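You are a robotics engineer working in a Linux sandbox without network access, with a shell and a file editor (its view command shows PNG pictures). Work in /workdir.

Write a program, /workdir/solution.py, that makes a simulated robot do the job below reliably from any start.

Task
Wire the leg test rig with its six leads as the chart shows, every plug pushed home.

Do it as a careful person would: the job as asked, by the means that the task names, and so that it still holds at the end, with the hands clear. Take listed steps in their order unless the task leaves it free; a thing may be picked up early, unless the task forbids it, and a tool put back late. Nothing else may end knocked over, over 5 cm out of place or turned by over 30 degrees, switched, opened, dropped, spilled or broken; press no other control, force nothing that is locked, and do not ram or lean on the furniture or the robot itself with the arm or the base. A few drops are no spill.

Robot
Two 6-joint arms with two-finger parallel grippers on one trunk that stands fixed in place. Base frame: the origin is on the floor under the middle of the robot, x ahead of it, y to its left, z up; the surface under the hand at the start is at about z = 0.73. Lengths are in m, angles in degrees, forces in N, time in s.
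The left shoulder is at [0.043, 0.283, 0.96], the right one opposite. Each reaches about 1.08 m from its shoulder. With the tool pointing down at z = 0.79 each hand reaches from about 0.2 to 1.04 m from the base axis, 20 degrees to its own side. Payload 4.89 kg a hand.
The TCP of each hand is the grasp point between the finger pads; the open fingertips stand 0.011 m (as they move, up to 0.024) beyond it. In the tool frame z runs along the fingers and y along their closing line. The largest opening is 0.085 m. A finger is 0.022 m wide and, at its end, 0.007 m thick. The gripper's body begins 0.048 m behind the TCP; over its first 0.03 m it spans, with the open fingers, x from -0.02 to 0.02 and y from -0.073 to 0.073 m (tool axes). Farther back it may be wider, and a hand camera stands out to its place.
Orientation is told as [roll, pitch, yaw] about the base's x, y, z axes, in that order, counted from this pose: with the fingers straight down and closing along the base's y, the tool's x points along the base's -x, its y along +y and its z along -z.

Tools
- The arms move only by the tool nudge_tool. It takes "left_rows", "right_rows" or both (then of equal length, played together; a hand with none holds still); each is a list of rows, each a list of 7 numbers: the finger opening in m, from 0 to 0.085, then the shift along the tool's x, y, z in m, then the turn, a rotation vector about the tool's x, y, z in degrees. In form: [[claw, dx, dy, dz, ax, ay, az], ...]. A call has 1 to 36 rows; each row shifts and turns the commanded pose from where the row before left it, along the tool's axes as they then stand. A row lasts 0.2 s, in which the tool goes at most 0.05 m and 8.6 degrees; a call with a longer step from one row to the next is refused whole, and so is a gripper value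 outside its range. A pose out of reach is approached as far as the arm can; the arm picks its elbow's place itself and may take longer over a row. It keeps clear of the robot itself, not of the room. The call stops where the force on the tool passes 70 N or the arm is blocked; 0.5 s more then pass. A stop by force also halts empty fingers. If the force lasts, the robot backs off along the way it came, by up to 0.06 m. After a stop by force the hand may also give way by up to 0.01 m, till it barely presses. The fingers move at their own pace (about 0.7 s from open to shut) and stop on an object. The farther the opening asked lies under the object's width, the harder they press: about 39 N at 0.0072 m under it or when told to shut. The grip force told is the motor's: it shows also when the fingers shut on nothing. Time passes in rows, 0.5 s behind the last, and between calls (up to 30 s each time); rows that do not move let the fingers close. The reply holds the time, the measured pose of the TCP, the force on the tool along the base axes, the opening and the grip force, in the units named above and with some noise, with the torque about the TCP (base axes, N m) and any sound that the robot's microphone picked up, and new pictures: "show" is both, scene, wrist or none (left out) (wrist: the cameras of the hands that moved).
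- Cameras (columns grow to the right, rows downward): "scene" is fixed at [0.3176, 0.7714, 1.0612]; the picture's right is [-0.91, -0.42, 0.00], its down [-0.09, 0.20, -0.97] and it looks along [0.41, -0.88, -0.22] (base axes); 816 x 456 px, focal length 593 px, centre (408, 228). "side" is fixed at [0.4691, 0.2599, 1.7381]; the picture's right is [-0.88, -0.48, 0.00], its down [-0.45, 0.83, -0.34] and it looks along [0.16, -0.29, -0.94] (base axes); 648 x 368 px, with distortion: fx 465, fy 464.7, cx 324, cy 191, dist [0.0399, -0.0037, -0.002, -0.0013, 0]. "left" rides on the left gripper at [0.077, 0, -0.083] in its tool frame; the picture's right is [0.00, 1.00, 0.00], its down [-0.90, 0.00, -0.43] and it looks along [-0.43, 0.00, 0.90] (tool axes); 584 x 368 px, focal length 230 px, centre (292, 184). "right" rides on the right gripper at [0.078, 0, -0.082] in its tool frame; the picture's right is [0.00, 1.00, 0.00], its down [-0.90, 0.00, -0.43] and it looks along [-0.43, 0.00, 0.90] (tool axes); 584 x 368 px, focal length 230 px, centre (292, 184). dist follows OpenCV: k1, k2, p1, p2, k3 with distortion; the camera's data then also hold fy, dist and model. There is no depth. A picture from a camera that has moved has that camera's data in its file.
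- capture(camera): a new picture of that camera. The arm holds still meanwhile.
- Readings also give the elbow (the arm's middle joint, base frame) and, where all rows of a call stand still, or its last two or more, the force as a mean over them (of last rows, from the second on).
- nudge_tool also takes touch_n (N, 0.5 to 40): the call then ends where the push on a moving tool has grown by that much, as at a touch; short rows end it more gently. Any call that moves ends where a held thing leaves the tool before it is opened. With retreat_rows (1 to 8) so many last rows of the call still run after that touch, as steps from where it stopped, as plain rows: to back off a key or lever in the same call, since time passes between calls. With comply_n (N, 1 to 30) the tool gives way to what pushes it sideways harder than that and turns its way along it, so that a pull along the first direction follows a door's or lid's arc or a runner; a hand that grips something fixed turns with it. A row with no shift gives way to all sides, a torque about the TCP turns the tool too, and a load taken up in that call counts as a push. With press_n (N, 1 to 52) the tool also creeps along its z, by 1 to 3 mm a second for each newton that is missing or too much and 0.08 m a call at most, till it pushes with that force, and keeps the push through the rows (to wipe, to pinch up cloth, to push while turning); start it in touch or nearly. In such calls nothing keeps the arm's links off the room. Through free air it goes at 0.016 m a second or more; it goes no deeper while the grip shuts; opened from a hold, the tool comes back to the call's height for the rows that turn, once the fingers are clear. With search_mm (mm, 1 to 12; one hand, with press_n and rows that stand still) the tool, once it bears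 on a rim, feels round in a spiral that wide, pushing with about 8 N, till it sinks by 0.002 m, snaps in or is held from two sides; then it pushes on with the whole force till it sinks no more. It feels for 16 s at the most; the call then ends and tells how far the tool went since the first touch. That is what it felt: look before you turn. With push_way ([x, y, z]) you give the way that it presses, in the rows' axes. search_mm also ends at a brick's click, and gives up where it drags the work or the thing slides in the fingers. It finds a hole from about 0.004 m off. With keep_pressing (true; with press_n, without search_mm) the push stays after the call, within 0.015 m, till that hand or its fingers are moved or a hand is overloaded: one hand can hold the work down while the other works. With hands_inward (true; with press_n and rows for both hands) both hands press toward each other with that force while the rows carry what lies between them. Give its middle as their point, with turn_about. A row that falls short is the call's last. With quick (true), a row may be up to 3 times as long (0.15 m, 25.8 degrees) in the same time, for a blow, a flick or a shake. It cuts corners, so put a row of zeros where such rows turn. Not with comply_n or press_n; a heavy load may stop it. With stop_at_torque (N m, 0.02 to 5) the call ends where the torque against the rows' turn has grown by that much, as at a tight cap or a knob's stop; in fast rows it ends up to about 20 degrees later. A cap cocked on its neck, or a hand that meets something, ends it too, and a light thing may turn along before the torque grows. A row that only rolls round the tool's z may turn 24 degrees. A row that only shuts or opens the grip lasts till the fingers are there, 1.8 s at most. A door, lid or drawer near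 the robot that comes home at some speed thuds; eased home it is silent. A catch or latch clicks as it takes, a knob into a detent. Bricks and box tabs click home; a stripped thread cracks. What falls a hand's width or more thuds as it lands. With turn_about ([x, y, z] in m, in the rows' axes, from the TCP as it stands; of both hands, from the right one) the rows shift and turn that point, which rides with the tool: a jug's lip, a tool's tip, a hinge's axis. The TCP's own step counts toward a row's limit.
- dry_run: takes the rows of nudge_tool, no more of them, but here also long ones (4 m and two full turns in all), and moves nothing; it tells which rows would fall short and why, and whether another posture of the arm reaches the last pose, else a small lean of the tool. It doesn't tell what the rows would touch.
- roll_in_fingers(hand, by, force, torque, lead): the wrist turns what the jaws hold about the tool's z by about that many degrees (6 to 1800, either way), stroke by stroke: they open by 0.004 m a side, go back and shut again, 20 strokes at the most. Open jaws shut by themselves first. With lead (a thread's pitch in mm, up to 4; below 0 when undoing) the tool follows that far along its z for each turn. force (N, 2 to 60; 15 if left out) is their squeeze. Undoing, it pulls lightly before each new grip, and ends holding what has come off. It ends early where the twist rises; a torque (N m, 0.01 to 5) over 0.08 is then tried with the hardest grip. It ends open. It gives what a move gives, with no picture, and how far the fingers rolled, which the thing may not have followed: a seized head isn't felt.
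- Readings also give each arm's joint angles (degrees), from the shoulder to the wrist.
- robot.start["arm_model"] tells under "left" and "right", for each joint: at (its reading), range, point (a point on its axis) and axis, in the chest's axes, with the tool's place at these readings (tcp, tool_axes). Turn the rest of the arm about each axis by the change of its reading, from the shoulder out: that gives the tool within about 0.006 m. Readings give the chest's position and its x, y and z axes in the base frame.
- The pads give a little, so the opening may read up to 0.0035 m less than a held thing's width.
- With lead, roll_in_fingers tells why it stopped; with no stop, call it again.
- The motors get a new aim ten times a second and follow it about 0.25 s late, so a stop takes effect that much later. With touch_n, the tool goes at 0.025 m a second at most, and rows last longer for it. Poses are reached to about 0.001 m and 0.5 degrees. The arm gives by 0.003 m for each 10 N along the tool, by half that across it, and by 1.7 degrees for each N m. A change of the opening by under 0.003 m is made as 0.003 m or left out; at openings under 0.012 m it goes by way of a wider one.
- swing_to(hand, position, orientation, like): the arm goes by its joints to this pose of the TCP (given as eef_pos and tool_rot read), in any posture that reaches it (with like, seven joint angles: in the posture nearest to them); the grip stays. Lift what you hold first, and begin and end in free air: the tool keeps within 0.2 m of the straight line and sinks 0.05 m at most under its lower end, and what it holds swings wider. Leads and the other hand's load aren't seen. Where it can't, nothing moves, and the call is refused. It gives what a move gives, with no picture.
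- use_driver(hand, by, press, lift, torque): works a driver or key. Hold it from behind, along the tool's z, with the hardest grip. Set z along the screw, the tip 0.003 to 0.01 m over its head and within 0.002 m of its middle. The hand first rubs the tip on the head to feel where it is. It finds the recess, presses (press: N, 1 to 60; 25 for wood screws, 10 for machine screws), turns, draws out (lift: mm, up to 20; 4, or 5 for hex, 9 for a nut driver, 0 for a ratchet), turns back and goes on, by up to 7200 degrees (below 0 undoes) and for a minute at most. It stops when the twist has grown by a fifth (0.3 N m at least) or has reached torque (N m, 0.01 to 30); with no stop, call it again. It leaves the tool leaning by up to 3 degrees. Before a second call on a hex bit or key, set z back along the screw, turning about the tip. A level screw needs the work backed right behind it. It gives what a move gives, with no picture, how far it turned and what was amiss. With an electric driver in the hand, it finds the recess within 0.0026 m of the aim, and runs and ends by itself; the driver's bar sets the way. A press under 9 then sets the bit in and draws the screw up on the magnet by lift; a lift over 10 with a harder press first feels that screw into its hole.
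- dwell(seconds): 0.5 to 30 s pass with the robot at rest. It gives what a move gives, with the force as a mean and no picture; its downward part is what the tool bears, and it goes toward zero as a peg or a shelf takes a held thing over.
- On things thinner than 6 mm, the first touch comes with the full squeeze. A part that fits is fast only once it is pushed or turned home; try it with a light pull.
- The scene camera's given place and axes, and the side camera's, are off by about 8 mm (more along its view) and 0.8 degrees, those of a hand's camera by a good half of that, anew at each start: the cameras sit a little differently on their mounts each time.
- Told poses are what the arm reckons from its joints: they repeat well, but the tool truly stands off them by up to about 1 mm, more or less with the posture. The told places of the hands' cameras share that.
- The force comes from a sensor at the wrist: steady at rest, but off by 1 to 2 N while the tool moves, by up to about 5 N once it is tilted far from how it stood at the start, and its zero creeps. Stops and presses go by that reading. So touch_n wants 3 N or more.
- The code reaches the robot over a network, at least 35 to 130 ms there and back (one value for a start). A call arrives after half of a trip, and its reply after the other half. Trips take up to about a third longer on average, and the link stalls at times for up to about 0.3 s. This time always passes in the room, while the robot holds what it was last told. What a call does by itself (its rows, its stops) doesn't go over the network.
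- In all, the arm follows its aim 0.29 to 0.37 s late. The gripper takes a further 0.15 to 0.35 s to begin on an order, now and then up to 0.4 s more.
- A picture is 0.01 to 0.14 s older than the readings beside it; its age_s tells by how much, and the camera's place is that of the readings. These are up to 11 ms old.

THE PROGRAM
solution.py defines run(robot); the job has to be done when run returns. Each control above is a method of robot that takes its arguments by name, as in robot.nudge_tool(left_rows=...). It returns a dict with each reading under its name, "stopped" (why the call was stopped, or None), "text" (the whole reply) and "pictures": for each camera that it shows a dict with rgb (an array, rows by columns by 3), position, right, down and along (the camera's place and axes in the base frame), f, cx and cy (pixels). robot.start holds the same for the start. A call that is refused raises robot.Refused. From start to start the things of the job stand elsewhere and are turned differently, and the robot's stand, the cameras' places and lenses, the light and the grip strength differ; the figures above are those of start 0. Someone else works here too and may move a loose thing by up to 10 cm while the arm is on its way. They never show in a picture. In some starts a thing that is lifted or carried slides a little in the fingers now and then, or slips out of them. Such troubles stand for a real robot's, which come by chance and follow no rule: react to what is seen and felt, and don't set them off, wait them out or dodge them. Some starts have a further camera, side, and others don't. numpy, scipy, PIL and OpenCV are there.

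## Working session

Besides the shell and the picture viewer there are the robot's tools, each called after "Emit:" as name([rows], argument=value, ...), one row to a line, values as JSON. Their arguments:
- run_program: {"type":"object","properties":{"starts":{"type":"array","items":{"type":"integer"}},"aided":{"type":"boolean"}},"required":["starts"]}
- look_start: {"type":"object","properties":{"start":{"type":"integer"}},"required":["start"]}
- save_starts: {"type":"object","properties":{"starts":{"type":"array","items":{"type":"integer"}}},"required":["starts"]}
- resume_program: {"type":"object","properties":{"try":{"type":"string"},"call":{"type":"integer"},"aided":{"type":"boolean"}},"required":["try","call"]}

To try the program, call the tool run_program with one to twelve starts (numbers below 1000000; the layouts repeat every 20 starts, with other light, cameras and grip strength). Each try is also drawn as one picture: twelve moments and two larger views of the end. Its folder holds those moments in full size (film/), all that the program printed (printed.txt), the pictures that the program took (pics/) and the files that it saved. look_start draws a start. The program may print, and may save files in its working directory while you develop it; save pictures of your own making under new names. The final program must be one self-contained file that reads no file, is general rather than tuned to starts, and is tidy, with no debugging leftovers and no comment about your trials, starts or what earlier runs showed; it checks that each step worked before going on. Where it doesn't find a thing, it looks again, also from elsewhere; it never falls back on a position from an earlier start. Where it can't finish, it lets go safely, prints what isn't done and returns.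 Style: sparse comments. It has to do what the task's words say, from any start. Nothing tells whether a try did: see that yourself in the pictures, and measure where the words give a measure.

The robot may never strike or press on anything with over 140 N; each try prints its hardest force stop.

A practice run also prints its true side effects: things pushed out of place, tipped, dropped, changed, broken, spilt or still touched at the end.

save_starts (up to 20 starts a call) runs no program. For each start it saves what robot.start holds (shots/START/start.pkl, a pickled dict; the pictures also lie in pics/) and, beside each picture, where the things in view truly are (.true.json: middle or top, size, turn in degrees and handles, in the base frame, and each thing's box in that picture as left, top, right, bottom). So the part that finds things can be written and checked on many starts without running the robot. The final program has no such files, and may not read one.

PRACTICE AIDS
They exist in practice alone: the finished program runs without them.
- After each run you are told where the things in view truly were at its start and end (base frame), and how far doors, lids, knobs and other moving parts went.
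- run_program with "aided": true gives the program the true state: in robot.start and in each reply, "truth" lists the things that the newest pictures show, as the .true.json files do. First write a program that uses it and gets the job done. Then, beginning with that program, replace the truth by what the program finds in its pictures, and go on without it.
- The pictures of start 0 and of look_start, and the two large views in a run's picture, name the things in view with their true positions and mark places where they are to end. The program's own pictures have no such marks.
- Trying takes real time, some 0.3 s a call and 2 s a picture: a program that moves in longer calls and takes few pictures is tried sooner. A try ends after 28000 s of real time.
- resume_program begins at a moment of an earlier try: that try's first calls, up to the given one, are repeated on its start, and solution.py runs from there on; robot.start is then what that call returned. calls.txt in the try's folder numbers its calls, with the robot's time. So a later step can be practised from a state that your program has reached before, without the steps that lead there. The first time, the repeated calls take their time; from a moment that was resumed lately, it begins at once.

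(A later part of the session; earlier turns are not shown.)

```bash
cd /workdir && cat src/30_arm.py src/40_rig.py src/50_plug.py
```

```text
class Arm:
    def __init__(self, robot, side):
        self.robot, self.side = robot, side
        self.rig = frame((0, 0, TABLE_Z))
        self.mount = np.zeros(6)
        self.offsets, self.clicks = [0.0], 0
        self.leans = itertools.cycle((58, -58))
        self.read(robot.start)
        self.aim, self.claw = self.measured, min(self.gap, 0.085)

    def read(self, reply):
        roll, pitch, yaw = reply[self.side + '_tool_rot']
        self.measured = tool(reply[self.side + '_eef_pos'], yaw, pitch, roll)
        self.gap = reply[self.side + '_finger_gap']
        self.base_force = np.array(reply[self.side + '_wrist_force'])
        self.clicks += 'snap' in str(reply.get('heard'))

    @property
    def pose(self):
        return inverse(self.rig) @ self.measured

    @property
    def aimed(self):
        return inverse(self.rig) @ self.aim

    @property
    def force(self):
        return self.rig[:3, :3].T @ self.base_force

    @property
    def offset(self):
        """How far the middle of the fingers is seen beside the told place of the tool."""
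        return np.median(self.offsets)

    def rows(self, way, step):
        """Rows that take the commanded pose through the poses of a way."""
        rows, now = [], self.aim
        for goal in way:
            goal = self.rig @ goal
            shift = goal[:3, 3] - now[:3, 3]
            turn = Rotation.from_matrix(now[:3, :3].T @ goal[:3, :3]).as_rotvec()
            count = int(max(norm(shift) / step, np.degrees(norm(turn)) / 7.5)) + 1
            for i in range(count):
                axes = now[:3, :3] @ Rotation.from_rotvec(turn * i / count).as_matrix()
                rows.append([self.claw, *(axes.T @ shift / count), *np.degrees(turn / count)])
            now = goal
        return rows

    def follow(self, rows, reply):
        self.read(reply)
        for row in rows:
            self.aim = self.aim @ twist(np.r_[row[1:4], np.radians(row[4:])])
        if reply['stopped']:
            self.aim = self.measured

    def resync(self):
        """In free air, draws the reckoned command toward the measured pose."""
        miss = inverse(self.aim) @ self.measured
        share = 1 if norm(miss[:3, 3]) > 0.003 else 0.4
        self.aim = self.aim @ twist(share * np.r_[miss[:3, 3], Rotation.from_matrix(miss[:3, :3]).as_rotvec()])

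    def move(self, *way, **options):
        return move({self: way}, **options)

    def look(self, *way, **options):
        return look({self: way}, **options)[0]


def move(ways, step=0.04, rest=0, show='none', **options):
    """Moves one or both arms; ends at the first stop and gives the last reply."""
    plans = {arm: arm.rows(way, step) for arm, way in ways.items()}
    count = max(1, max(map(len, plans.values())) + rest)
    for arm, rows in plans.items():
        rows += [[arm.claw] + [0] * 6] * (count - len(rows))
    for first in range(0, count, 36):
        part = {arm: np.array(rows[first:first + 36], float).tolist() for arm, rows in plans.items()}
        reply = next(iter(ways)).robot.nudge_tool(
            **{arm.side + '_rows': rows for arm, rows in part.items()},
            show=show if first + 36 >= count else 'none', **options)
        for arm, rows in part.items():
            arm.follow(rows, reply)
        if reply['stopped']:
            break
    return reply


def look(ways, **options):
    pictures = move(ways, rest=2, show='wrist', **options).get('pictures', {})
    for arm in ways:
        arm.resync()
    return [View(arm, pictures.get(arm.side) or
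                 arm.robot.capture(camera=arm.side)['pictures'][arm.side]) for arm in ways]
def find_rig(view):
    """Rough place of the rig in the view's frame, from its three coloured boxes."""
    probes = []
    for c in (RED, BLUE, GREEN):
        y, half = np.mean(BOXES[c]), np.ptp(BOXES[c]) / 2
        across = y + np.array([-1, 0, 1]) * (half - 0.005)
        inside = np.concatenate([lattice([0], across, [0.018, 0.036]),
                                 lattice([0.03, 0.05], across, [BOX_TOP])])
        outside = np.concatenate([lattice([-0.008], across, [0.004]),
                                  lattice([0.072], across, [BOX_TOP]),
                                  lattice([0.015, 0.045], [y - half - 0.007, y + half + 0.007], [BOX_TOP])])
        probes.append((cv2.GaussianBlur(np.float32(view.colours[c] > 0.4), (0, 0), 1), inside, outside))

    def best(xs, ys, yaws):
        found = []
        places = lattice(xs, ys, [0])
        for yaw in yaws:
            turn = frame(yaw=yaw)
            scores = [np.subtract(*(sample(image, view.project(places[:, None] + apply(turn, p))).mean(1)
                                    for p in (inside, outside))) for image, inside, outside in probes]
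            i = np.sum(scores, 0).argmax()
            found.append((np.sum(scores, 0)[i], np.min(scores, 0)[i], *places[i, :2], yaw))
        return max(found)

    *_, x, y, yaw = best(np.arange(0.5, 1.05, 0.007), np.arange(-0.1, 0.65, 0.007), range(-30, 31, 4))
    near = np.arange(-0.012, 0.0121, 0.0015)
    _, worst, x, y, yaw = best(x + near, y + near, yaw + np.arange(-6, 6.1, 1))
    return frame((x, y, 0), yaw) if worst > 0.45 else None


FACE_PIXEL = 0.0003


def socket_pattern(k):
    half = (0.0095, 0.0075) if k >= 6 else (0.0062, 0.0062)
    u, v = np.meshgrid(*(np.arange(-n, n + 1) * FACE_PIXEL for n in np.int32(np.divide(half, FACE_PIXEL))))
    if k >= 6:
        edge = np.maximum(abs(u) - 0.0063, abs(v) - 0.0045)
    else:
        edge = np.hypot(u, v) - (0.0032 if SOCKET_COLOUR[k] == RED else 0.0022)
    hole, rim = np.float32(edge < 0), np.float32((edge >= 0) & (edge < 0.001))
    return rim - 0.15 * hole if k >= 7 else -hole if k >= 3 else 0.3 * rim - hole


def socket_match(view, k, window, hidden=None):
    """Correlation with a socket's look over shifts (right, down) on the rig's face."""
    pixel = norm(view.camera[:3, 3] - SOCKETS[k]) / view.f
    pattern = cv2.GaussianBlur(socket_pattern(k), (0, 0), 0.6 * pixel / FACE_PIXEL)
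    v, u = (np.arange(-n, n + 1) * FACE_PIXEL
            for n in np.array(pattern.shape) // 2 + round(window / FACE_PIXEL))
    u, v = np.meshgrid(u, v)
    uv = view.project(SOCKETS[k] - np.stack([0 * u, u, v], -1))
    if uv.min() < 0 or (uv > view.size - 1).any():
        return None
    patch = sample(view.rgb.max(2).astype(np.float32), uv, cv2.INTER_CUBIC)
    if hidden is not None:
        hidden = sample(np.float32(hidden), uv) > 0.3
        if hidden.mean() > 0.6:
            return None
        patch[hidden] = np.median(patch[~hidden])
    return cv2.matchTemplate(patch, pattern, cv2.TM_CCOEFF_NORMED)


def peak(score):
    """The best shift on the face and its score; no score where it lies at the window's edge."""
    j, i = np.unravel_index(score.argmax(), score.shape)
    if not (0 < j < score.shape[0] - 1 and 0 < i < score.shape[1] - 1):
        return np.zeros(3), 0
    fine = [(a - c) / (2 * (a - 2 * b + c) - 1e-9) for a, b, c in (score[j, i - 1:i + 2], score[j - 1:j + 2, i])]
    u, v = (np.array([i, j]) + fine - len(score) // 2) * FACE_PIXEL
    return np.array([0, -u, -v]), score[j, i]


def sight_sockets(view, window):
    """Pixel places of the sockets that a view shows, found first as a group."""
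    view.refresh()
    in_sight = sample(np.float32(view.free), view.project(SOCKETS[None]))[0] > 0.9
    in_sight &= norm(SOCKETS - view.camera[:3, 3], axis=1) < 0.37
    matches = {k: m for k in np.flatnonzero(in_sight) if (m := socket_match(view, k, window)) is not None}
    if len(matches) < 2:
        return []
    slack = np.ones((17, 17), np.uint8)
    together = cv2.GaussianBlur(sum(cv2.dilate(np.maximum(m, 0) ** 2, slack) for m in matches.values()), (0, 0), 4)
    j, i = np.unravel_index(together.argmax(), together.shape)
    near = np.zeros_like(together)
    near[max(j - 12, 0):j + 13, max(i - 12, 0):i + 13] = 1
    found = [(k, *peak(m * near)) for k, m in matches.items()]
    found = [(view, k, view.project(SOCKETS[k] + shift)) for k, shift, score in found if score > 0.68]
    return found if len(found) >= 2 else []


def adjust(arm, sightings, expected, doubt):
    """Fits the rig's place and the camera's seat on the hand to sightings of sockets; gives those that fit."""
    views = {}
    for view, k, uv in sightings:
        views.setdefault(view, []).append((k, *uv))
    views = {view: np.array(rows) for view, rows in views.items()}
    spread = np.array([doubt, doubt, 0.0005, 100 * doubt, 0.005, 0.005, 0.008, 0.008, 0.008, 0.008])

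    def misses(x):
        rig, mount = expected @ frame(x[:3], x[3]), twist(x[4:])
        return np.concatenate([view.project(SOCKETS[rows[:, 0].astype(int)], inverse(view.told @ mount) @ rig)
                               - rows[:, 1:] for view, rows in views.items()])

    def cost(x):
        prior = x + np.eye(10)[2] * (expected[2, 3] - TABLE_Z)
        miss = misses(x) / 0.4
        return np.r_[(miss / (1 + miss ** 2 / 4) ** 0.3).ravel(), prior / spread]

    now = inverse(expected) @ arm.rig
    x = least_squares(cost, np.r_[now[:3, 3], heading(now), arm.mount], x_scale=spread).x
    arm.rig, arm.mount = expected @ frame(x[:3], x[3]), x[4:]
    return [sighting for sighting, miss in zip(sightings, norm(misses(x), axis=1)) if miss < 1.2]


def settle(arm, views, expected, doubt):
    """Calibrates a hand's camera; sockets look alike, so the best of several first guesses counts."""
    found = []
    for depth, first in ((0, 0), (-0.01, 1), (0.01, 1), (0, 4)):
        arm.rig, arm.mount, sightings = expected, np.eye(6)[2] * depth, []
        for view in views[first:] + views[:first]:
            if seen := sight_sockets(view, 0.012 if len(sightings) > 8 else 0.02):
                sightings += seen
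                adjust(arm, sightings, expected, doubt)
        sightings = [s for view in views for s in sight_sockets(view, 0.004)]
        sightings = sightings and adjust(arm, sightings, expected, doubt)
        if norm((arm.rig - expected)[:3, 3]) < 0.01 + 2 * doubt:
            found.append((sightings, arm.rig, arm.mount))
    sightings, arm.rig, arm.mount = max(found, key=lambda f: len(f[0]), default=([], expected, np.zeros(6)))
    return len(sightings) >= 25


# Places of the tool, from the middle of a hand's half of the rig: x, y, z, yaw, pitch.
CALIBRATION_POSES = ((-0.10, 0.0, 0.15, 0, -32), (-0.06, 0.06, 0.115, 0, -30),
                     (-0.06, 0.03, 0.115, -35, -30), (-0.06, -0.03, 0.115, 35, -30),
                     (-0.025, -0.05, 0.125, 0, -5), (-0.04, -0.05, 0.085, 0, -45),
                     (-0.04, 0.05, 0.085, 0, -45))
MIDDLE = {'left': -0.15, 'right': -0.51}


def locate_rig(arms):
    left, right = arms
    for x, y, pitch in ((0.52, 0.22, -32), (0.48, 0.3, -38), (0.55, 0.12, -25), (0.45, 0.2, -25)):
        view = look({left: [tool((x, y, 0.26), pitch=pitch)], right: [tool((x, -0.26, 0.26), pitch=pitch)]})[0]
        found = find_rig(view)
        if found is not None:
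            left.rig = right.rig = left.rig @ found
            return True
    return False


def calibrate(arms):
    left, right = arms
    rough = left.rig
    for attempt in range(3):
        views = []
        for x, y, z, yaw, pitch in CALIBRATION_POSES:
            place = np.array([x - 0.01 * attempt, y + 0.015 * attempt, z])
            views += look({arm: [tool(place + (0, MIDDLE[arm.side], 0), yaw, pitch)] for arm in arms})
        if not any(settle(left, views[::2], rough @ frame((ahead, 0, 0)), 0.015) for ahead in (0, 0.02, -0.02)):
            left.rig = rough
        elif settle(right, views[1::2], left.rig, 0.002):
            return True
        right.rig = left.rig
    return False
# A plug's frame lies in the middle of its body, with x toward the pin.
BODY, THICK, TAIL = 0.028, 0.013, 0.0235
WIDE = (0.013, 0.013, 0.013, 0.016)
PIN = (0.0095, 0.014, 0.014, 0.013)


@cache
def plug_parts(colour):
    half, bevel = np.array([BODY, WIDE[colour], THICK]) / 2, 0.0013
    corners = lattice((-1, 1), (-1, 1), (-1, 1))
    body = np.concatenate([corners * (half - bevel * (1 - axis)) for axis in np.eye(3)])
    relief = np.array([(x, radius * np.cos(t), radius * np.sin(t)) for t in np.arange(8) * np.pi / 4
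                       for x, radius in ((-BODY / 2, 0.0043), (-TAIL, 0.0027))])
    return body, relief


def outline(colour, pose, view):
    """Points of a plug along its outline in a view, and the outline's normals there."""
    parts = plug_parts(colour)
    stub = lattice((-TAIL + 0.001, -TAIL - 0.006), (-0.0025, 0.0025), (-0.0025, 0.0025))
    hulls = []
    for part in (*parts, stub):
        uv = view.project(apply(pose, part))
        order = cv2.convexHull(uv.astype(np.float32), returnPoints=False)[:, 0]
        along = np.roll(uv[order], -1, 0) - uv[order]
        length = norm(along, axis=1)
        hulls.append((part[order], uv[order], along[:, ::-1] * (1, -1) / (length[:, None] + 1e-9), length))
    points, normals = [], []
    for k, (corners, _, normal, length) in enumerate(hulls[:2]):
        edge = np.repeat(np.arange(len(corners)), np.int32(length / 1.7))
        share = (np.arange(len(edge)) - np.searchsorted(edge, edge) + 0.5) / np.int32(length / 1.7)[edge]
        p = corners[edge] + share[:, None] * (np.roll(corners, -1, 0) - corners)[edge]
        uv, keep = view.project(apply(pose, p)), np.ones(len(p), bool)
        for _, others, outward, _ in hulls[:k] + hulls[k + 1:]:
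            keep &= ((uv[:, None] - others) * outward).sum(2).max(1, initial=-9) > 1.5
        points.append(p[keep])
        normals.append(normal[edge][keep])
    return np.concatenate(points), np.concatenate(normals)


def edge_offsets(view, colour, uv, normals, reach):
    """How far outside each place the colour ends (nan: it does not), and which places can be judged."""
    steps = np.arange(-reach - 2, reach + 2.1, 0.5)
    shown, known = (sample(image[colour], uv[:, None] + steps[:, None] * normals[:, None])
                    for image in view.leads)
    high = ndimage.maximum_filter1d(shown, 6, axis=1, origin=2)
    low = ndimage.minimum_filter1d(shown, 6, axis=1, origin=-3)
    level = (high + low) / 2
    falls = (shown[:, :-1] >= level[:, :-1]) & (shown[:, 1:] < level[:, 1:])
    falls &= (high - low)[:, :-1] > np.maximum(0.3, 0.55 * high[:, :-1])
    falls &= ndimage.minimum_filter1d(known, 6, axis=1)[:, :-1] > 0.5
    over = shown - level
    places = steps[:-1] + 0.5 * over[:, :-1] / (over[:, :-1] - over[:, 1:] + 1e-6)
    places = np.where(falls & (abs(places) <= reach), places, np.inf)
    offsets = places[np.arange(len(uv)), abs(places).argmin(1)]
    found = np.isfinite(offsets)
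    fine = np.where(found, offsets, 0)[:, None] + np.arange(-2.5, 1.6, 0.5)
    chroma = sample(view.chroma[colour], uv[:, None] + fine[..., None] * normals[:, None])
    share = np.clip((chroma - chroma[:, -1:]) / np.maximum(chroma[:, :1] - chroma[:, -1:], 1), 0, 1)
    offsets = fine[:, 0] + 0.5 * share.sum(1) - 0.25
    return np.where(found, offsets, np.nan), known[:, abs(steps) <= 1.5].min(1) > 0.5


def fit_plug(colour, start, views, spread=(0.005, 0.005, 0.004, 0.15, 0.2, 0.3), front=BODY):
    """Fits a plug's pose to its outline behind x = front; gives it with the share of the outline that is matched."""
    x, spread = np.zeros(6), np.array(spread)
    views = [v for v in views if apply(v.to_camera, start[:3, 3])[2] > 0.03
             and norm(v.camera[:3, 3] - start[:3, 3]) < 0.4]
    for reach in (4, 4, 3, 2, 2):
        pose = start @ twist(x)
        slopes, misses, matched, judged = [np.diag(1 / spread)], [-x / spread], 0, 10
        for view in views:
            points, normals = outline(colour, pose, view)
            points, normals = points[points[:, 0] < front], normals[points[:, 0] < front]
            if not len(points):
                continue
            uv = view.project(apply(pose, points))
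            offsets, valid = edge_offsets(view, colour, uv, normals, reach)
            found = np.isfinite(offsets)
            slope = np.stack([((view.project(apply(start @ twist(x + step), points)) - uv) * normals).sum(1)
                              for step in np.eye(6) * 1e-5], 1)[found] / 1e-5
            offsets = offsets[found]
            if len(offsets) > 12:
                offsets = offsets - np.clip(np.mean(offsets), -0.6, 0.6) * (reach < 4)
            weight = 0.8 / np.sqrt(1 + (offsets / (0.25 * reach)) ** 2)
            slopes.append(slope * weight[:, None])
            misses.append(offsets * weight)
            matched += (abs(offsets) < 0.9).sum()
            judged += (valid | found).sum()
        x = x + np.linalg.lstsq(np.concatenate(slopes), np.concatenate(misses), rcond=None)[0]
    return start @ twist(x), matched / judged
```

```bash
cd /workdir && cat src/55_scene.py
```

```text
GRID_ORIGIN = np.array([-0.44, -0.9, 0.002])
GRID_STEP = np.array([0.002, 0.002, 0.003])
GRID_SHAPE = (220, 570, 21)
CABLE = (0.315, 0.312, 0.312, 0.235)
CABLE_STEP = 0.005


def carve(views):
    """For each colour, how surely each cell of the room before the rig holds a lead."""
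    hits, misses = np.zeros((2, GRID_SHAPE[2], *GRID_SHAPE[:2], 4), np.float32)
    cells = GRID_ORIGIN[:2] + lattice(*map(range, GRID_SHAPE[:2])).reshape(*GRID_SHAPE[:2], 2) * GRID_STEP[:2]
    for view in views:
        shown, known = (np.moveaxis(image, 0, -1) for image in view.leads)
        hit = np.clip(shown / 0.3 - 0.6, 0, 1)
        images = [np.ascontiguousarray(known * part) for part in (hit, 1 - hit)]
        far = np.hypot(norm(cells - view.camera[:2, 3], axis=2), view.camera[2, 3])
        weight = np.clip((0.5 - far) / 0.12, 0, 1).astype(np.float32)[..., None]
        lens = np.array([[view.f, 0, view.centre[0]], [0, view.f, view.centre[1]], [0, 0, 1]]) @ view.to_camera[:3]
        for k in range(GRID_SHAPE[2]):
            plane = np.array([[0, GRID_STEP[0], GRID_ORIGIN[0]], [GRID_STEP[1], 0, GRID_ORIGIN[1]],
                              [0, 0, GRID_ORIGIN[2] + k * GRID_STEP[2]], [0, 0, 1]])
            for total, image in zip((hits, misses), images):
                total[k] += weight * cv2.warpPerspective(image, lens @ plane, GRID_SHAPE[1::-1],
                                                         flags=cv2.INTER_LINEAR | cv2.WARP_INVERSE_MAP)
    room = np.exp(-2.5 * misses ** 2 / (0.6 + 0.25 * hits)) * np.clip(hits - 0.8, 0.22, 1)
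    return np.ascontiguousarray(room.transpose(3, 1, 2, 0))


def read_grid(grid, points):
    cells = (np.asarray(points) - GRID_ORIGIN) / GRID_STEP
    return ndimage.map_coordinates(grid, np.moveaxis(cells, -1, 0), order=1, mode='nearest')


def with_radius(points, radius):
    return np.c_[points, np.full(len(points), radius)]


def seat(colour, k):
    return Plug(colour, frame(SOCKETS[k] - (BODY / 2, 0, 0)), socket=k)


class Plug:
    def __init__(self, colour, pose, match=1.0, socket=None):
        self.colour, self.pose, self.match, self.socket = colour, pose, match, socket
        self.mate, self.cable = None, np.zeros((0, 3))

    @property
    def place(self):
        return self.pose[:3, 3]

    @property
    def tail(self):
        return apply(self.pose, (-TAIL, 0, 0))

    def holds(self, points, margin=0.0):
        local = abs(apply(inverse(self.pose), points))
        return (local < np.array([BODY, WIDE[self.colour], THICK]) / 2 + margin).all(-1)

    def solid(self):
        """Points that stand for the plug as an obstacle, each with its radius."""
        body = lattice(np.linspace(-1, 1, 7), (-1, 0, 1), (-1, 1)) * (BODY, WIDE[self.colour], THICK) / 2
        ends = lattice((-TAIL, -0.018, BODY / 2 + 0.004, BODY / 2 + PIN[self.colour]), (-0.003, 0.003), [0.003])
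        return with_radius(apply(self.pose, np.r_[body, ends]), 0.001 if self.socket is None else 0.003)


def find_plugs(colour, room, views, known, count):
    """The loose plugs of a colour: blobs of a plug's shape whose outline fits in the views."""
    if count <= 0:
        return []
    half = WIDE[colour] / 2
    inside = lattice(np.linspace(-0.011, 0.011, 5), (0.0025 - half, 0, half - 0.0025), [0])
    tail = lattice((-0.017, -0.021, -0.025), [0], [0])
    outside = np.concatenate([lattice((-0.008, 0, 0.008), (-half - 0.003, half + 0.003), [0]),
                              lattice([0.0175], (-0.004, 0, 0.004), [0]),
                              lattice((-0.019, -0.024), (-0.0075, 0.0075), [0])])
    core = ndimage.uniform_filter(room, (5, 5, 3), mode='nearest')[:, :, 1:]
    places = GRID_ORIGIN + (np.argwhere(core > 0.55) + (0, 0, 1)) * GRID_STEP
    yaws = np.arange(-180, 180, 12)
    turns = [frame(yaw=yaw) for yaw in yaws]
    scores = np.array([sum(weight * read_grid(room, places[:, None] + apply(turn, points)).mean(1)
                           for weight, points in ((1, inside), (0.4, tail), (-0.9, outside))) for turn in turns])
    yaws, scores = yaws[scores.argmax(0)], scores.max(0) - 4 * abs(places[:, 2] - THICK / 2)
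    for plug in known:
        scores[plug.holds(places, 0.004)] = 0
    found = []
    for _ in range(2 * count + 3):
        if scores.max(initial=0) < 0.45:
            break
        i = scores.argmax()
        plug = Plug(colour, *fit_plug(colour, frame(places[i], yaws[i]), views))
        if plug.match < 0.7:
            other = Plug(colour, *fit_plug(colour, frame(places[i], yaws[i] + 180), views))
            plug = max(plug, other, key=lambda p: p.match)
        scores[norm(places - places[i], axis=1) < 0.006] = 0
        if plug.match > 0.4:
            found.append(plug)
        if plug.match > 0.6:
            scores[plug.holds(places, 0.005)] = 0
    plugs = []
    for plug in sorted(found, key=lambda p: -p.match):
        if not any(other.holds(plug.place, 0.004) for other in plugs + known):
            plugs.append(plug)
    return plugs[:count]


def rank_in_cell(places):
    """For each place, how many earlier ones lie in the same unit cell."""
    cells = np.floor(places).astype(np.int64) @ 1000 ** np.arange(places.shape[1])
    order = np.argsort(cells, kind='stable')
    ranks = np.empty(len(cells), int)
    ranks[order] = np.arange(len(cells)) - np.searchsorted(cells[order], cells[order])
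    return ranks


def trace_cable(plug, room, others):
    """Follows a plug's cable by beam search; gives, for each other plug, the best way to it and its score."""
    step, length = CABLE_STEP, CABLE[plug.colour]
    turns = np.radians(lattice((-42, -27, -15, -7, 0, 7, 15, 27, 42), (-20, -9, 0, 9, 20)))
    bending = (turns ** 2 * (2.2, 3)).sum(1)
    back = -plug.pose[:3, 0]
    places, scores = plug.tail[None], np.zeros(1)
    angles = np.array([[np.arctan2(back[1], back[0]), np.arcsin(back[2])]])
    history, best = [(places, None)], {other: (-np.inf, 0, 0) for other in others}
    for n in range(1, int(1.15 * length / step)):
        angles = (angles[:, None] + turns).reshape(-1, 2)
        parents = np.repeat(np.arange(len(places)), len(turns))
        ways = np.stack([np.cos(angles[:, 0]), np.sin(angles[:, 0]), np.tan(np.clip(angles[:, 1], -1.3, 1.3))], 1)
        ways *= np.cos(np.clip(angles[:, 1:], -1.3, 1.3))
        places = places[parents] + step * ways
        angles[places[:, 2] < 0.002, 1] *= 0.3
        places[:, 2] = np.maximum(places[:, 2], 0.002)
        scores = (scores[:, None] - bending * (0.25 if n == 1 else 1)).ravel()
        scores += read_grid(room, places) - 1 - 0.7 * places[:, 2]
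        keep = np.argsort(-scores)[:(scores > scores.max() - 10).sum()]
        keep = keep[rank_in_cell(np.c_[places[keep] / (0.003, 0.003, 0.005), angles[keep] / (0.25, 0.4)]) == 0]
        keep = keep[rank_in_cell(places[keep, :2] / 0.008) < 25][:500]
        places, angles, scores, ways = places[keep], angles[keep], scores[keep], ways[keep]
        history.append((places, parents[keep]))
        for other in others:
            ends = (scores - norm(places - other.tail, axis=1) / 0.003 - 5 * (1 - ways @ other.pose[:3, 0])
                    - ((n * step - length) / 0.02) ** 2)
            best[other] = max(best[other], (ends.max(), n, ends.argmax()))
    found = {}
    for other, (score, n, i) in best.items():
        way = []
        for places, parents in history[n::-1]:
            way.append(places[i])
            i = i if parents is None else parents[i]
        found[other] = score, np.array(way[::-1])
    return found


def pairings(plugs):
    if len(plugs) < 2:
        yield []
        return
    if len(plugs) % 2:
        yield from pairings(plugs[1:])
    for k in range(1, len(plugs)):
        for rest in pairings(plugs[1:k] + plugs[k + 1:]):
            yield [(plugs[0], plugs[k])] + rest


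def join_plugs(plugs, room, earlier):
    """Pairs the plugs of one colour by their cables; tells whether that is beyond doubt."""
    if len(plugs) < 2:
        return False
    room = ndimage.gaussian_filter(room, (0.7, 0.7, 0.45), mode='nearest')
    room = np.minimum(2.2 * room, 0.9) + 0.1 * room
    cells = np.argwhere(room > 0.7)
    for plug in plugs:
        room[tuple(cells[plug.holds(GRID_ORIGIN + cells * GRID_STEP, 0.002)].T)] = 0.7
    traces = {plug: trace_cable(plug, room, [p for p in plugs if p is not plug]) for plug in plugs}
    links = {}
    for a, b in itertools.combinations(plugs, 2):
        score, cable = max(traces[a][b], (traces[b][a][0], traces[b][a][1][::-1]), key=lambda link: link[0])
        unmoved = any(p.mate and norm(p.place - a.place) + norm(p.mate.place - b.place) < 0.012 for p in earlier)
        links[a, b] = score + unmoved * (3 if None in (a.socket, b.socket) else 12), cable
    ranked = sorted(((sum(links[pair][0] for pair in pairs), pairs) for pairs in pairings(plugs)),
                    key=lambda choice: -choice[0])
    for a, b in ranked[0][1]:
        if links[a, b][0] > -30 or len(plugs) == 2:
            a.mate, b.mate = b, a
            a.cable, b.cable = links[a, b][1], links[a, b][1][::-1]
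    return all(p.mate for p in plugs) and (len(ranked) == 1 or ranked[0][0] > ranked[1][0] + 4)


def find_seated(colour, room, views):
    """The plugs of a colour that sit in sockets, home or not."""
    plugs = []
    for k in np.flatnonzero(np.equal(SOCKET_COLOUR, colour)):
        probes = SOCKETS[k] + lattice((-0.027, -0.031, -0.035), [0], (-0.001, 0.001))
        if read_grid(room, probes).mean() > 0.15:
            fits = [fit_plug(colour, shifted(seat(colour, k).pose, (-out, 0, 0)), views,
                             (0.005, 0.0007, 0.0007, 0.01, 0.02, 0.02), front=0.011) for out in (0, 0.005)]
            pose, match = max(fits, key=lambda fit: fit[1])
            if match > 0.45:
                plugs.append(Plug(colour, pose, match, int(k)))
    return plugs


def find_covers(plugs, views):
    """The pairs of plugs whose first one's cable lies over the second one's."""
    covers = set()
    for a, b in itertools.combinations([p for i, p in enumerate(plugs) if p.mate in plugs[i:]], 2):
        apart = norm(a.cable[:, None, :2] - b.cable[:, :2], axis=2)
        for i, j in np.argwhere((apart < 0.004) & (apart == ndimage.minimum_filter(apart, 7))):
            higher = (a.cable[i, 2] - b.cable[j, 2]) / 0.004
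            if a.colour != b.colour and abs(higher) < 2:
                place = (a.cable[i] + b.cable[j])[None, None] / 2
                higher = 0.2 * higher + 3 * np.mean([sample(v.colours[a.colour] - v.colours[b.colour], v.project(place))
                                                     for v in views])
            if abs(higher) > 0.3:
                top, low = (a, b) if higher > 0 else (b, a)
                covers |= set(itertools.product((top, top.mate), (low, low.mate)))
    return covers


# Places of the tool, from the middle of a hand's half of the rig: x, y, z, pitch.
SURVEY_POSES = ((-0.03, 0.21, 0.185, 12), (-0.2, 0.12, 0.2, 0), (-0.09, 0, 0.19, 6),
                (-0.2, -0.12, 0.2, 0), (-0.03, -0.21, 0.185, 12))
FARTHER_POSES = ((-0.33, -0.2, 0.2, 0), (-0.36, 0.0, 0.2, 5), (-0.33, 0.2, 0.2, 0))


def read_scene(views, earlier):
    plugs, sure = [], True
    for colour, room in enumerate(carve(views)):
        count = SOCKET_COLOUR.count(colour)
        found = find_seated(colour, room, views)
        found += find_plugs(colour, room, views, found, count - len(found))
        sure &= join_plugs(found, room, earlier) and len(found) == count
        plugs += found
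    return plugs, sure


def survey(arms, earlier):
    """Finds all plugs and cables, and which cables lie on which; in doubt, it looks again from elsewhere."""
    scenes = []
    for attempt in range(3):
        for arm in arms:
            arm.claw = 0.085
        views = []
        for x, y, z, pitch in SURVEY_POSES + FARTHER_POSES * (attempt > 0):
            place = np.array([x - 0.012 * attempt, y + (0, 0.04, -0.04)[attempt], z])
            views += look({arm: [tool(place + (0, MIDDLE[arm.side], 0), pitch=pitch)] for arm in arms})
        plugs, sure = read_scene(views, earlier)
        scenes.append((plugs, find_covers(plugs, views), sure))
        if sure:
            return scenes[-1]
    return max(scenes[::-1], key=lambda scene: sum(p.mate is not None for p in scene[0]))
```

```bash
cd /workdir && cat src/60_plan.py
```

```text
RIG_SOLID = with_radius(np.concatenate(
    [lattice([x], np.linspace(*box, int(np.ptp(box) / 0.005) + 1), [z]) for box in BOXES
     for x, z in ((0, 0.03), (0, 0.05), (0, 0.062), (0, BOX_TOP), (0.01, BOX_TOP), (0.02, 0.08), (0.04, 0.08))]
    + [lattice([-0.003], np.arange(RIG_RIGHT - 0.02, RIG_LEFT + 0.025, 0.005), [BOARD_TOP])]), 0.002)

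# Ways to grip a plug: the tool's pitch, its shift along the plug, the fingers' play,
# their height over the plug's underside, and how much less each is liked.
GRIPS = np.array([(p, a, o, h, cp + ca + co + ch)
                  for p, cp in ((-10, 0), (-20, 0.15), (0, 0.4), (-30, 0.5))
                  for a, ca in ((-0.002, 0), (-0.007, 0.3))
                  for o, co in ((0.016, 0), (0.009, 0.2))
                  for h, ch in ((0.0015, 0), (0.005, 0.4)) if p > -20 or h < 0.005])
BLOCKED = 2.5
CABLE_OPENING, TOW_HEIGHT = 0.018, 0.006
BOW_POINTS = 60


def grip_poses(pose):
    """The tool's pose for each of the grips."""
    tilt = -np.degrees(np.arcsin(pose[2, 0]))
    hands = []
    for pitch, along, _, height, _ in GRIPS:
        hand = tool(apply(pose, (along, 0, 0)), heading(pose), np.clip(pitch + tilt, -40, 15))
        corner = 0.011 * abs(hand[2, 0])
        depth = (min(THICK / 2, hand[2, 3]) - height - corner) / -hand[2, 2]
        hands.append(shifted(hand, hand[:3, 2] * (depth - finger_reach(THICK))))
    return np.array(hands)


def cable_grip(place, yaw, pitch):
    """The tool's pose with the fingertips on the table at a place."""
    hand = tool((*place[:2], 0.0003 - 0.011 * np.sin(np.radians(pitch))), yaw, pitch)
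    return shifted(hand, -hand[:3, 2] * finger_reach(THICK))


def clearance(hands, gaps, solid):
    """For each pose of the tool, how far the gripper stays from a solid on its way in."""
    solid = solid[norm(solid[:, :2] - hands[0, :2, 3], axis=1) < 0.16 + np.ptp(hands[:, :2, 3], axis=0).max()]
    x, y, z = np.einsum('nji,nmj->inm', hands[:, :3, :3], solid[:, :3] - hands[:, None, :3, 3])
    up = finger_reach(THICK) - z
    wide = np.interp(up, (0, 0.02, 0.036, 0.042, 0.05, 0.09), (0.0075, 0.0135, 0.0135, 0.029, 0.034, 0.051))
    thick = np.interp(up, (0.036, 0.04, 0.08, 0.095), (0.011, 0.0195, 0.0195, 0.0375))
    body = np.max([abs(x) - thick, abs(y) - wide - np.reshape(gaps, (-1, 1)) / 2, -3 * up], 0)
    camera = np.max([abs(x - 0.08) - 0.02, abs(y) - 0.025, z + 0.075], 0)
    return (np.minimum(body, camera) - solid[:, 3]).min(1, initial=1)


def hindrance(clear, most=2.5):
    return np.clip((0.004 - clear) / 0.004, 0, most) ** 2


def lead_solid(plug, but=None):
    ends = [p.solid() for p in (plug, plug.mate) if p is not None and p is not but]
    return np.concatenate([with_radius(plug.cable, 0.002)] + ends)


def bow(a, b):
    """The likely course of the cable between two plugs, and how much it is too short for that."""
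    t = np.linspace(0, 1, BOW_POINTS)[:, None]
    for handle in np.arange(0.2, 0.045, -0.005):
        points = ((1 - t) ** 2 * (a.tail * (1 + 2 * t) - 3 * t * handle * a.pose[:3, 0])
                  + t ** 2 * (b.tail * (3 - 2 * t) - 3 * (1 - t) * handle * b.pose[:3, 0]))
        excess = norm(np.diff(points, axis=0), axis=1).sum() - CABLE[a.colour]
        if excess < 0:
            break
    points[:, 2:] = np.maximum(points[:, 2:] - 0.012 * np.sin(np.pi * t) ** 2, 0.002)
    return points, max(excess, 0)


def strung(a, b):
    """The solid that a lead would make with its plugs placed so."""
    course = bow(a, b)[0]
    spread = 0.002 + 0.005 * np.sin(np.linspace(0, np.pi, len(course)))
    return np.concatenate([np.c_[course, spread], a.solid(), b.solid()])


@cache
def wired(pair):
    return strung(*(seat(SOCKET_COLOUR[k], k) for k in pair))


def under_arch(place, pair):
    shape = np.r_[wired(pair)[:BOW_POINTS, :2], SOCKETS[list(pair[::-1]), :2]].astype(np.float32)
    return cv2.pointPolygonTest(shape, tuple(place[:2].tolist()), False) > 0


def bends(steps):
    return np.diff(np.unwrap(np.arctan2(steps[:, 1], steps[:, 0])))


def sharpest_bend(course):
    steps = np.diff(course, axis=0)
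    return (abs(bends(steps)) / norm(steps[1:], axis=1)).max()


def left_first(plug):
    """A lead's two plugs, so that the first goes to the left socket without a twist in the cable."""
    a, b = plug, plug.mate
    turning = bends(np.r_[[-a.pose[:3, 0]], np.diff(a.cable[::2], axis=0), [b.pose[:3, 0]]]).sum()
    return (a, b) if np.degrees(turning) + heading(a.pose) - heading(b.pose) > 0 else (b, a)


class Planner:
    """Finds the order of the leads in which the fingers are least hindered."""

    def __init__(self, plugs, covers, failures):
        self.plugs, self.covers, self.failures = plugs, covers, failures
        self.leads = [left_first(p) for i, p in enumerate(plugs) if p.mate in plugs[i:]]
        self.strays = [p for p in plugs if p.mate is None]
        self.hands = {p: grip_poses(p.pose) for p in plugs}
        self.hindered, self.left_behind, self.rest = map(cache, (self.hindered, self.left_behind, self.rest))

    def failed_at(self, place):
        return sum(1.3 for other in self.failures if norm(other - place) < 0.008)

    def against(self, plug, solid, most=2.5):
        return hindrance(clearance(self.hands[plug], WIDE[plug.colour] + GRIPS[:, 2], solid), most)

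    def hindered(self, plug, by):
        """How each grip on a plug is hindered by the rig, a stray plug, a lying lead or a pair of sockets once wired."""
        if by is None:
            return (GRIPS[:, 4] + self.against(plug, RIG_SOLID, 9) + (heading(plug.pose) / 90) ** 2
                    + self.failed_at(plug.place))
        if isinstance(by, Plug):
            return 0 if by is plug else self.against(plug, by.solid())
        return self.against(plug, lead_solid(by[0], plug) if by in self.leads else wired(by))

    def costs(self, plug, things):
        return sum(self.hindered(plug, by) for by in (None, *self.strays, *things))

    def pairs_for(self, lead):
        seated = {p.socket for p in lead} - {None}
        taken = {p.socket for p in self.plugs if p not in lead}
        return [pair for pair in CHART if SOCKET_COLOUR[pair[0]] == lead[0].colour
                and seated <= set(pair) and not taken & set(pair)]

    def step(self, lead, pair, done):
        """The cost of wiring a lead next, and the plug and socket to begin with."""
        others = [dict(done).get(other, other) for other in self.leads if other != lead]
        if lead[0].socket == pair[1] or lead[1].socket == pair[0]:
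            pair = pair[::-1]
        ends = [(plug, k) for plug, k in zip(lead, pair) if plug.socket is None]
        arches = [p for _, p in done] + [tuple(p.socket for p in other) for other in self.leads
                                         if all(p.socket is not None for p in other)]
        cost = sum(norm(plug.place - SOCKETS[k]) * 3 for plug, k in ends)
        cost += sum(1.5 for other in others if other in self.leads and (other[0], lead[0]) in self.covers)
        cost += sum(0.7 if arch[0] < k < arch[1] else 2 for plug, k in ends for arch in arches if under_arch(plug.place, arch))
        ways = []
        for plug, k in ends:
            way = self.costs(plug, others + [lead]).min()
            if len(ends) == 2:
                way += min((self.costs(plug.mate, others) + self.left_behind(plug, k)).min(), 2 * BLOCKED)
                past_mate = (plug.mate.place - SOCKETS[k])[1] * np.sign(PARTNER[k] - k)
                way += np.interp(past_mate, (0, 0.07), (0, 4))
            ways.append((cost + way, plug, k))
        return min(ways, key=lambda way: way[0])

    def left_behind(self, plug, k):
        """How the grips on a plug's mate are hindered once the plug is in a socket."""
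        first, mate = seat(plug.colour, k), plug.mate
        solid = strung(first, mate)[:-len(mate.solid())]
        solid = solid[norm(solid[:, :3] - mate.tail, axis=1) > 0.012]
        return self.against(mate, solid) + bow(first, mate)[1] / 0.03

    def rest(self, done):
        """The cheapest way to wire the leads that are not done: its cost and its steps."""
        best = None
        for lead in self.leads:
            if lead in dict(done) or all(p.socket is not None for p in lead):
                continue
            for pair in self.pairs_for(lead):
                if pair not in dict(done).values():
                    cost, plug, k = self.step(lead, pair, done)
                    later, steps = self.rest(done | {(lead, pair)})
                    cost += later + 0.3 * len(done) * any(p.socket is not None for p in lead)
                    if best is None or cost < best[0]:
                        best = cost, [(plug, k, pair)] + steps
        return best or (0, [])

    def grip(self, plug, without=None, more=()):
        """The best grip on a plug as things lie, and its cost."""
        costs = self.costs(plug, [lead for lead in self.leads if lead != without] + list(more))
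        return costs.argmin(), costs.min()

    def around(self, plug):
        """The solid of all things but a plug and its cable."""
        solids = [lead_solid(lead[0]) for lead in self.leads if plug not in lead]
        solids += [p.solid() for p in self.strays + [plug.mate] if p not in (plug, None)]
        return np.concatenate(solids + [RIG_SOLID])

    def place_rating(self, plug):
        """A measure of how badly a plug would lie: near other leads or their arches, taut, kinked or across its mate."""
        arches = [pair for pair in CHART if (plug.colour == YELLOW or SOCKET_COLOUR[pair[0]] != plug.colour)
                  and not (plug.mate and plug.mate.socket in pair)]
        solid = np.concatenate([self.around(plug)] + [wired(pair) for pair in arches])
        tree = cKDTree(solid[:, :2])
        side = 1 if any(plug is lead[0] for lead in self.leads) else -1

        def rate(pose):
            moved = Plug(plug.colour, pose)
            cost = hindrance(clearance(grip_poses(pose)[:1], WIDE[plug.colour] + GRIPS[0, 2], solid)[0] - 0.008, 4)
            cost += hindrance(tree.query(moved.solid()[:, :2])[0].min() - 0.004) / 2
            cost += sum(2 for pair in arches if under_arch(moved.place, pair)) + self.failed_at(moved.place)
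            if plug.mate is not None:
                course, excess = bow(moved, plug.mate)
                cost += excess / (0.04 if plug.mate.socket is None else 0.002)
                cost += np.interp(sharpest_bend(course), (110, 300), (0, 4)) * (plug.colour == YELLOW)
                cost += np.interp(side * (moved.place - plug.mate.place)[1], (0.01, 0.05), (4, 0))
            return cost
        return rate

    def free_place(self, plug):
        rate, best = self.place_rating(plug), (np.inf, None)
        places = lattice(np.arange(-0.27, -0.04, 0.01), plug.place[1] + np.arange(-0.14, 0.141, 0.01), [THICK / 2])
        for place in places[np.argsort(norm(places - plug.place, axis=1))]:
            cost = norm(place - plug.place) * 8
            if cost > best[0]:
                break
            best = min(best, (cost + rate(frame(place)), frame(place)), key=lambda choice: choice[0])
        return best[1]

    def tow(self, plug):
        """The best way to draw a plug into the open by its cable: its cost and the tool's first and last pose."""
        solid, rate, best = self.around(plug), self.place_rating(plug), (np.inf, None, None)
        for i in range(3, min(len(plug.cable) - 12, 28), 2):
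            place, (dx, dy, _) = plug.cable[i], plug.cable[i - 2] - plug.cable[i + 2]
            yaw, towed = np.degrees(np.arctan2(dy, dx)), i * CABLE_STEP + TAIL
            hands = np.array([cable_grip(place, (yaw + 110) % 180 - 110 if abs(yaw) > 110 else yaw, pitch)
                              for pitch in (-5, -25)])
            hindered = hindrance(clearance(hands, CABLE_OPENING, np.r_[solid, plug.solid()]), 4) + (0, 0.3)
            start = hands[hindered.argmin()]
            effort = hindered.min() + self.failed_at(start[:3, 3]) + 8 * towed + 150 * max(place[2] - 0.015, 0)
            for way, far in itertools.product(yaw * np.array([1, 0.5, 0]), (0.03, 0.05, 0.075, 0.1)):
                back = -frame(yaw=way)[:3, 0]
                path = np.array([shifted(start, back * far * share + (0, 0, TOW_HEIGHT))
                                 for share in np.linspace(0.2, 1, 5)])
                cost = effort + 8 * far + abs(yaw - way) / 90 + hindrance(clearance(path, 0.004, solid)).max() / 3
                cost += 9 * (clearance(path, 0.004, RIG_SOLID).min() < 0.003 or path[-1, 0, 3] < -0.34)
                if cost < best[0]:
                    cost += rate(frame((*(place + back * (far - towed))[:2], THICK / 2), way)) / 2
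                    best = min(best, (cost, start, path[-1]), key=lambda choice: choice[0])
        return best

    def overhang(self, plug):
        """How far a plug has to slide back before it can be lifted without hooking a cable."""
        cables = [lead[0].cable for lead in self.leads] + [np.zeros((0, 3))]
        x, y, _ = apply(inverse(plug.pose), np.concatenate(cables)).T
        reach = BODY / 2 + PIN[plug.colour] + 0.009
        return reach - x[(x > 0.003) & (abs(y) < 0.011)].min(initial=reach)

    def threaded(self, plug, k):
        """Whether a plug lies inside an arch, with its cable under it, and has to go to a socket outside."""
        arches = [sorted(p.socket for p in lead) for lead in self.leads
                  if all(p.socket is not None for p in lead) and (lead[0], plug) in self.covers]
        return any(under_arch(plug.place, tuple(arch)) and not arch[0] < k < arch[1] for arch in arches)

    def next_move(self):
        """The plug to take next and its socket; no socket where it only has to be moved out of the way."""
        steps = self.rest(frozenset())[1]
        if not steps:
            return next((p for p in self.strays if p.socket is None), None), None
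        plug, k, pair = steps[0]
        lead = next(lead for lead in self.leads if plug in lead)
        for later, _, _ in steps[1:]:
            for other in (later, later.mate):
                if (other.socket is None and self.grip(other)[1] < BLOCKED
                        and self.grip(other, lead, [pair])[1] > BLOCKED):
                    return other, None
        return plug, k
```

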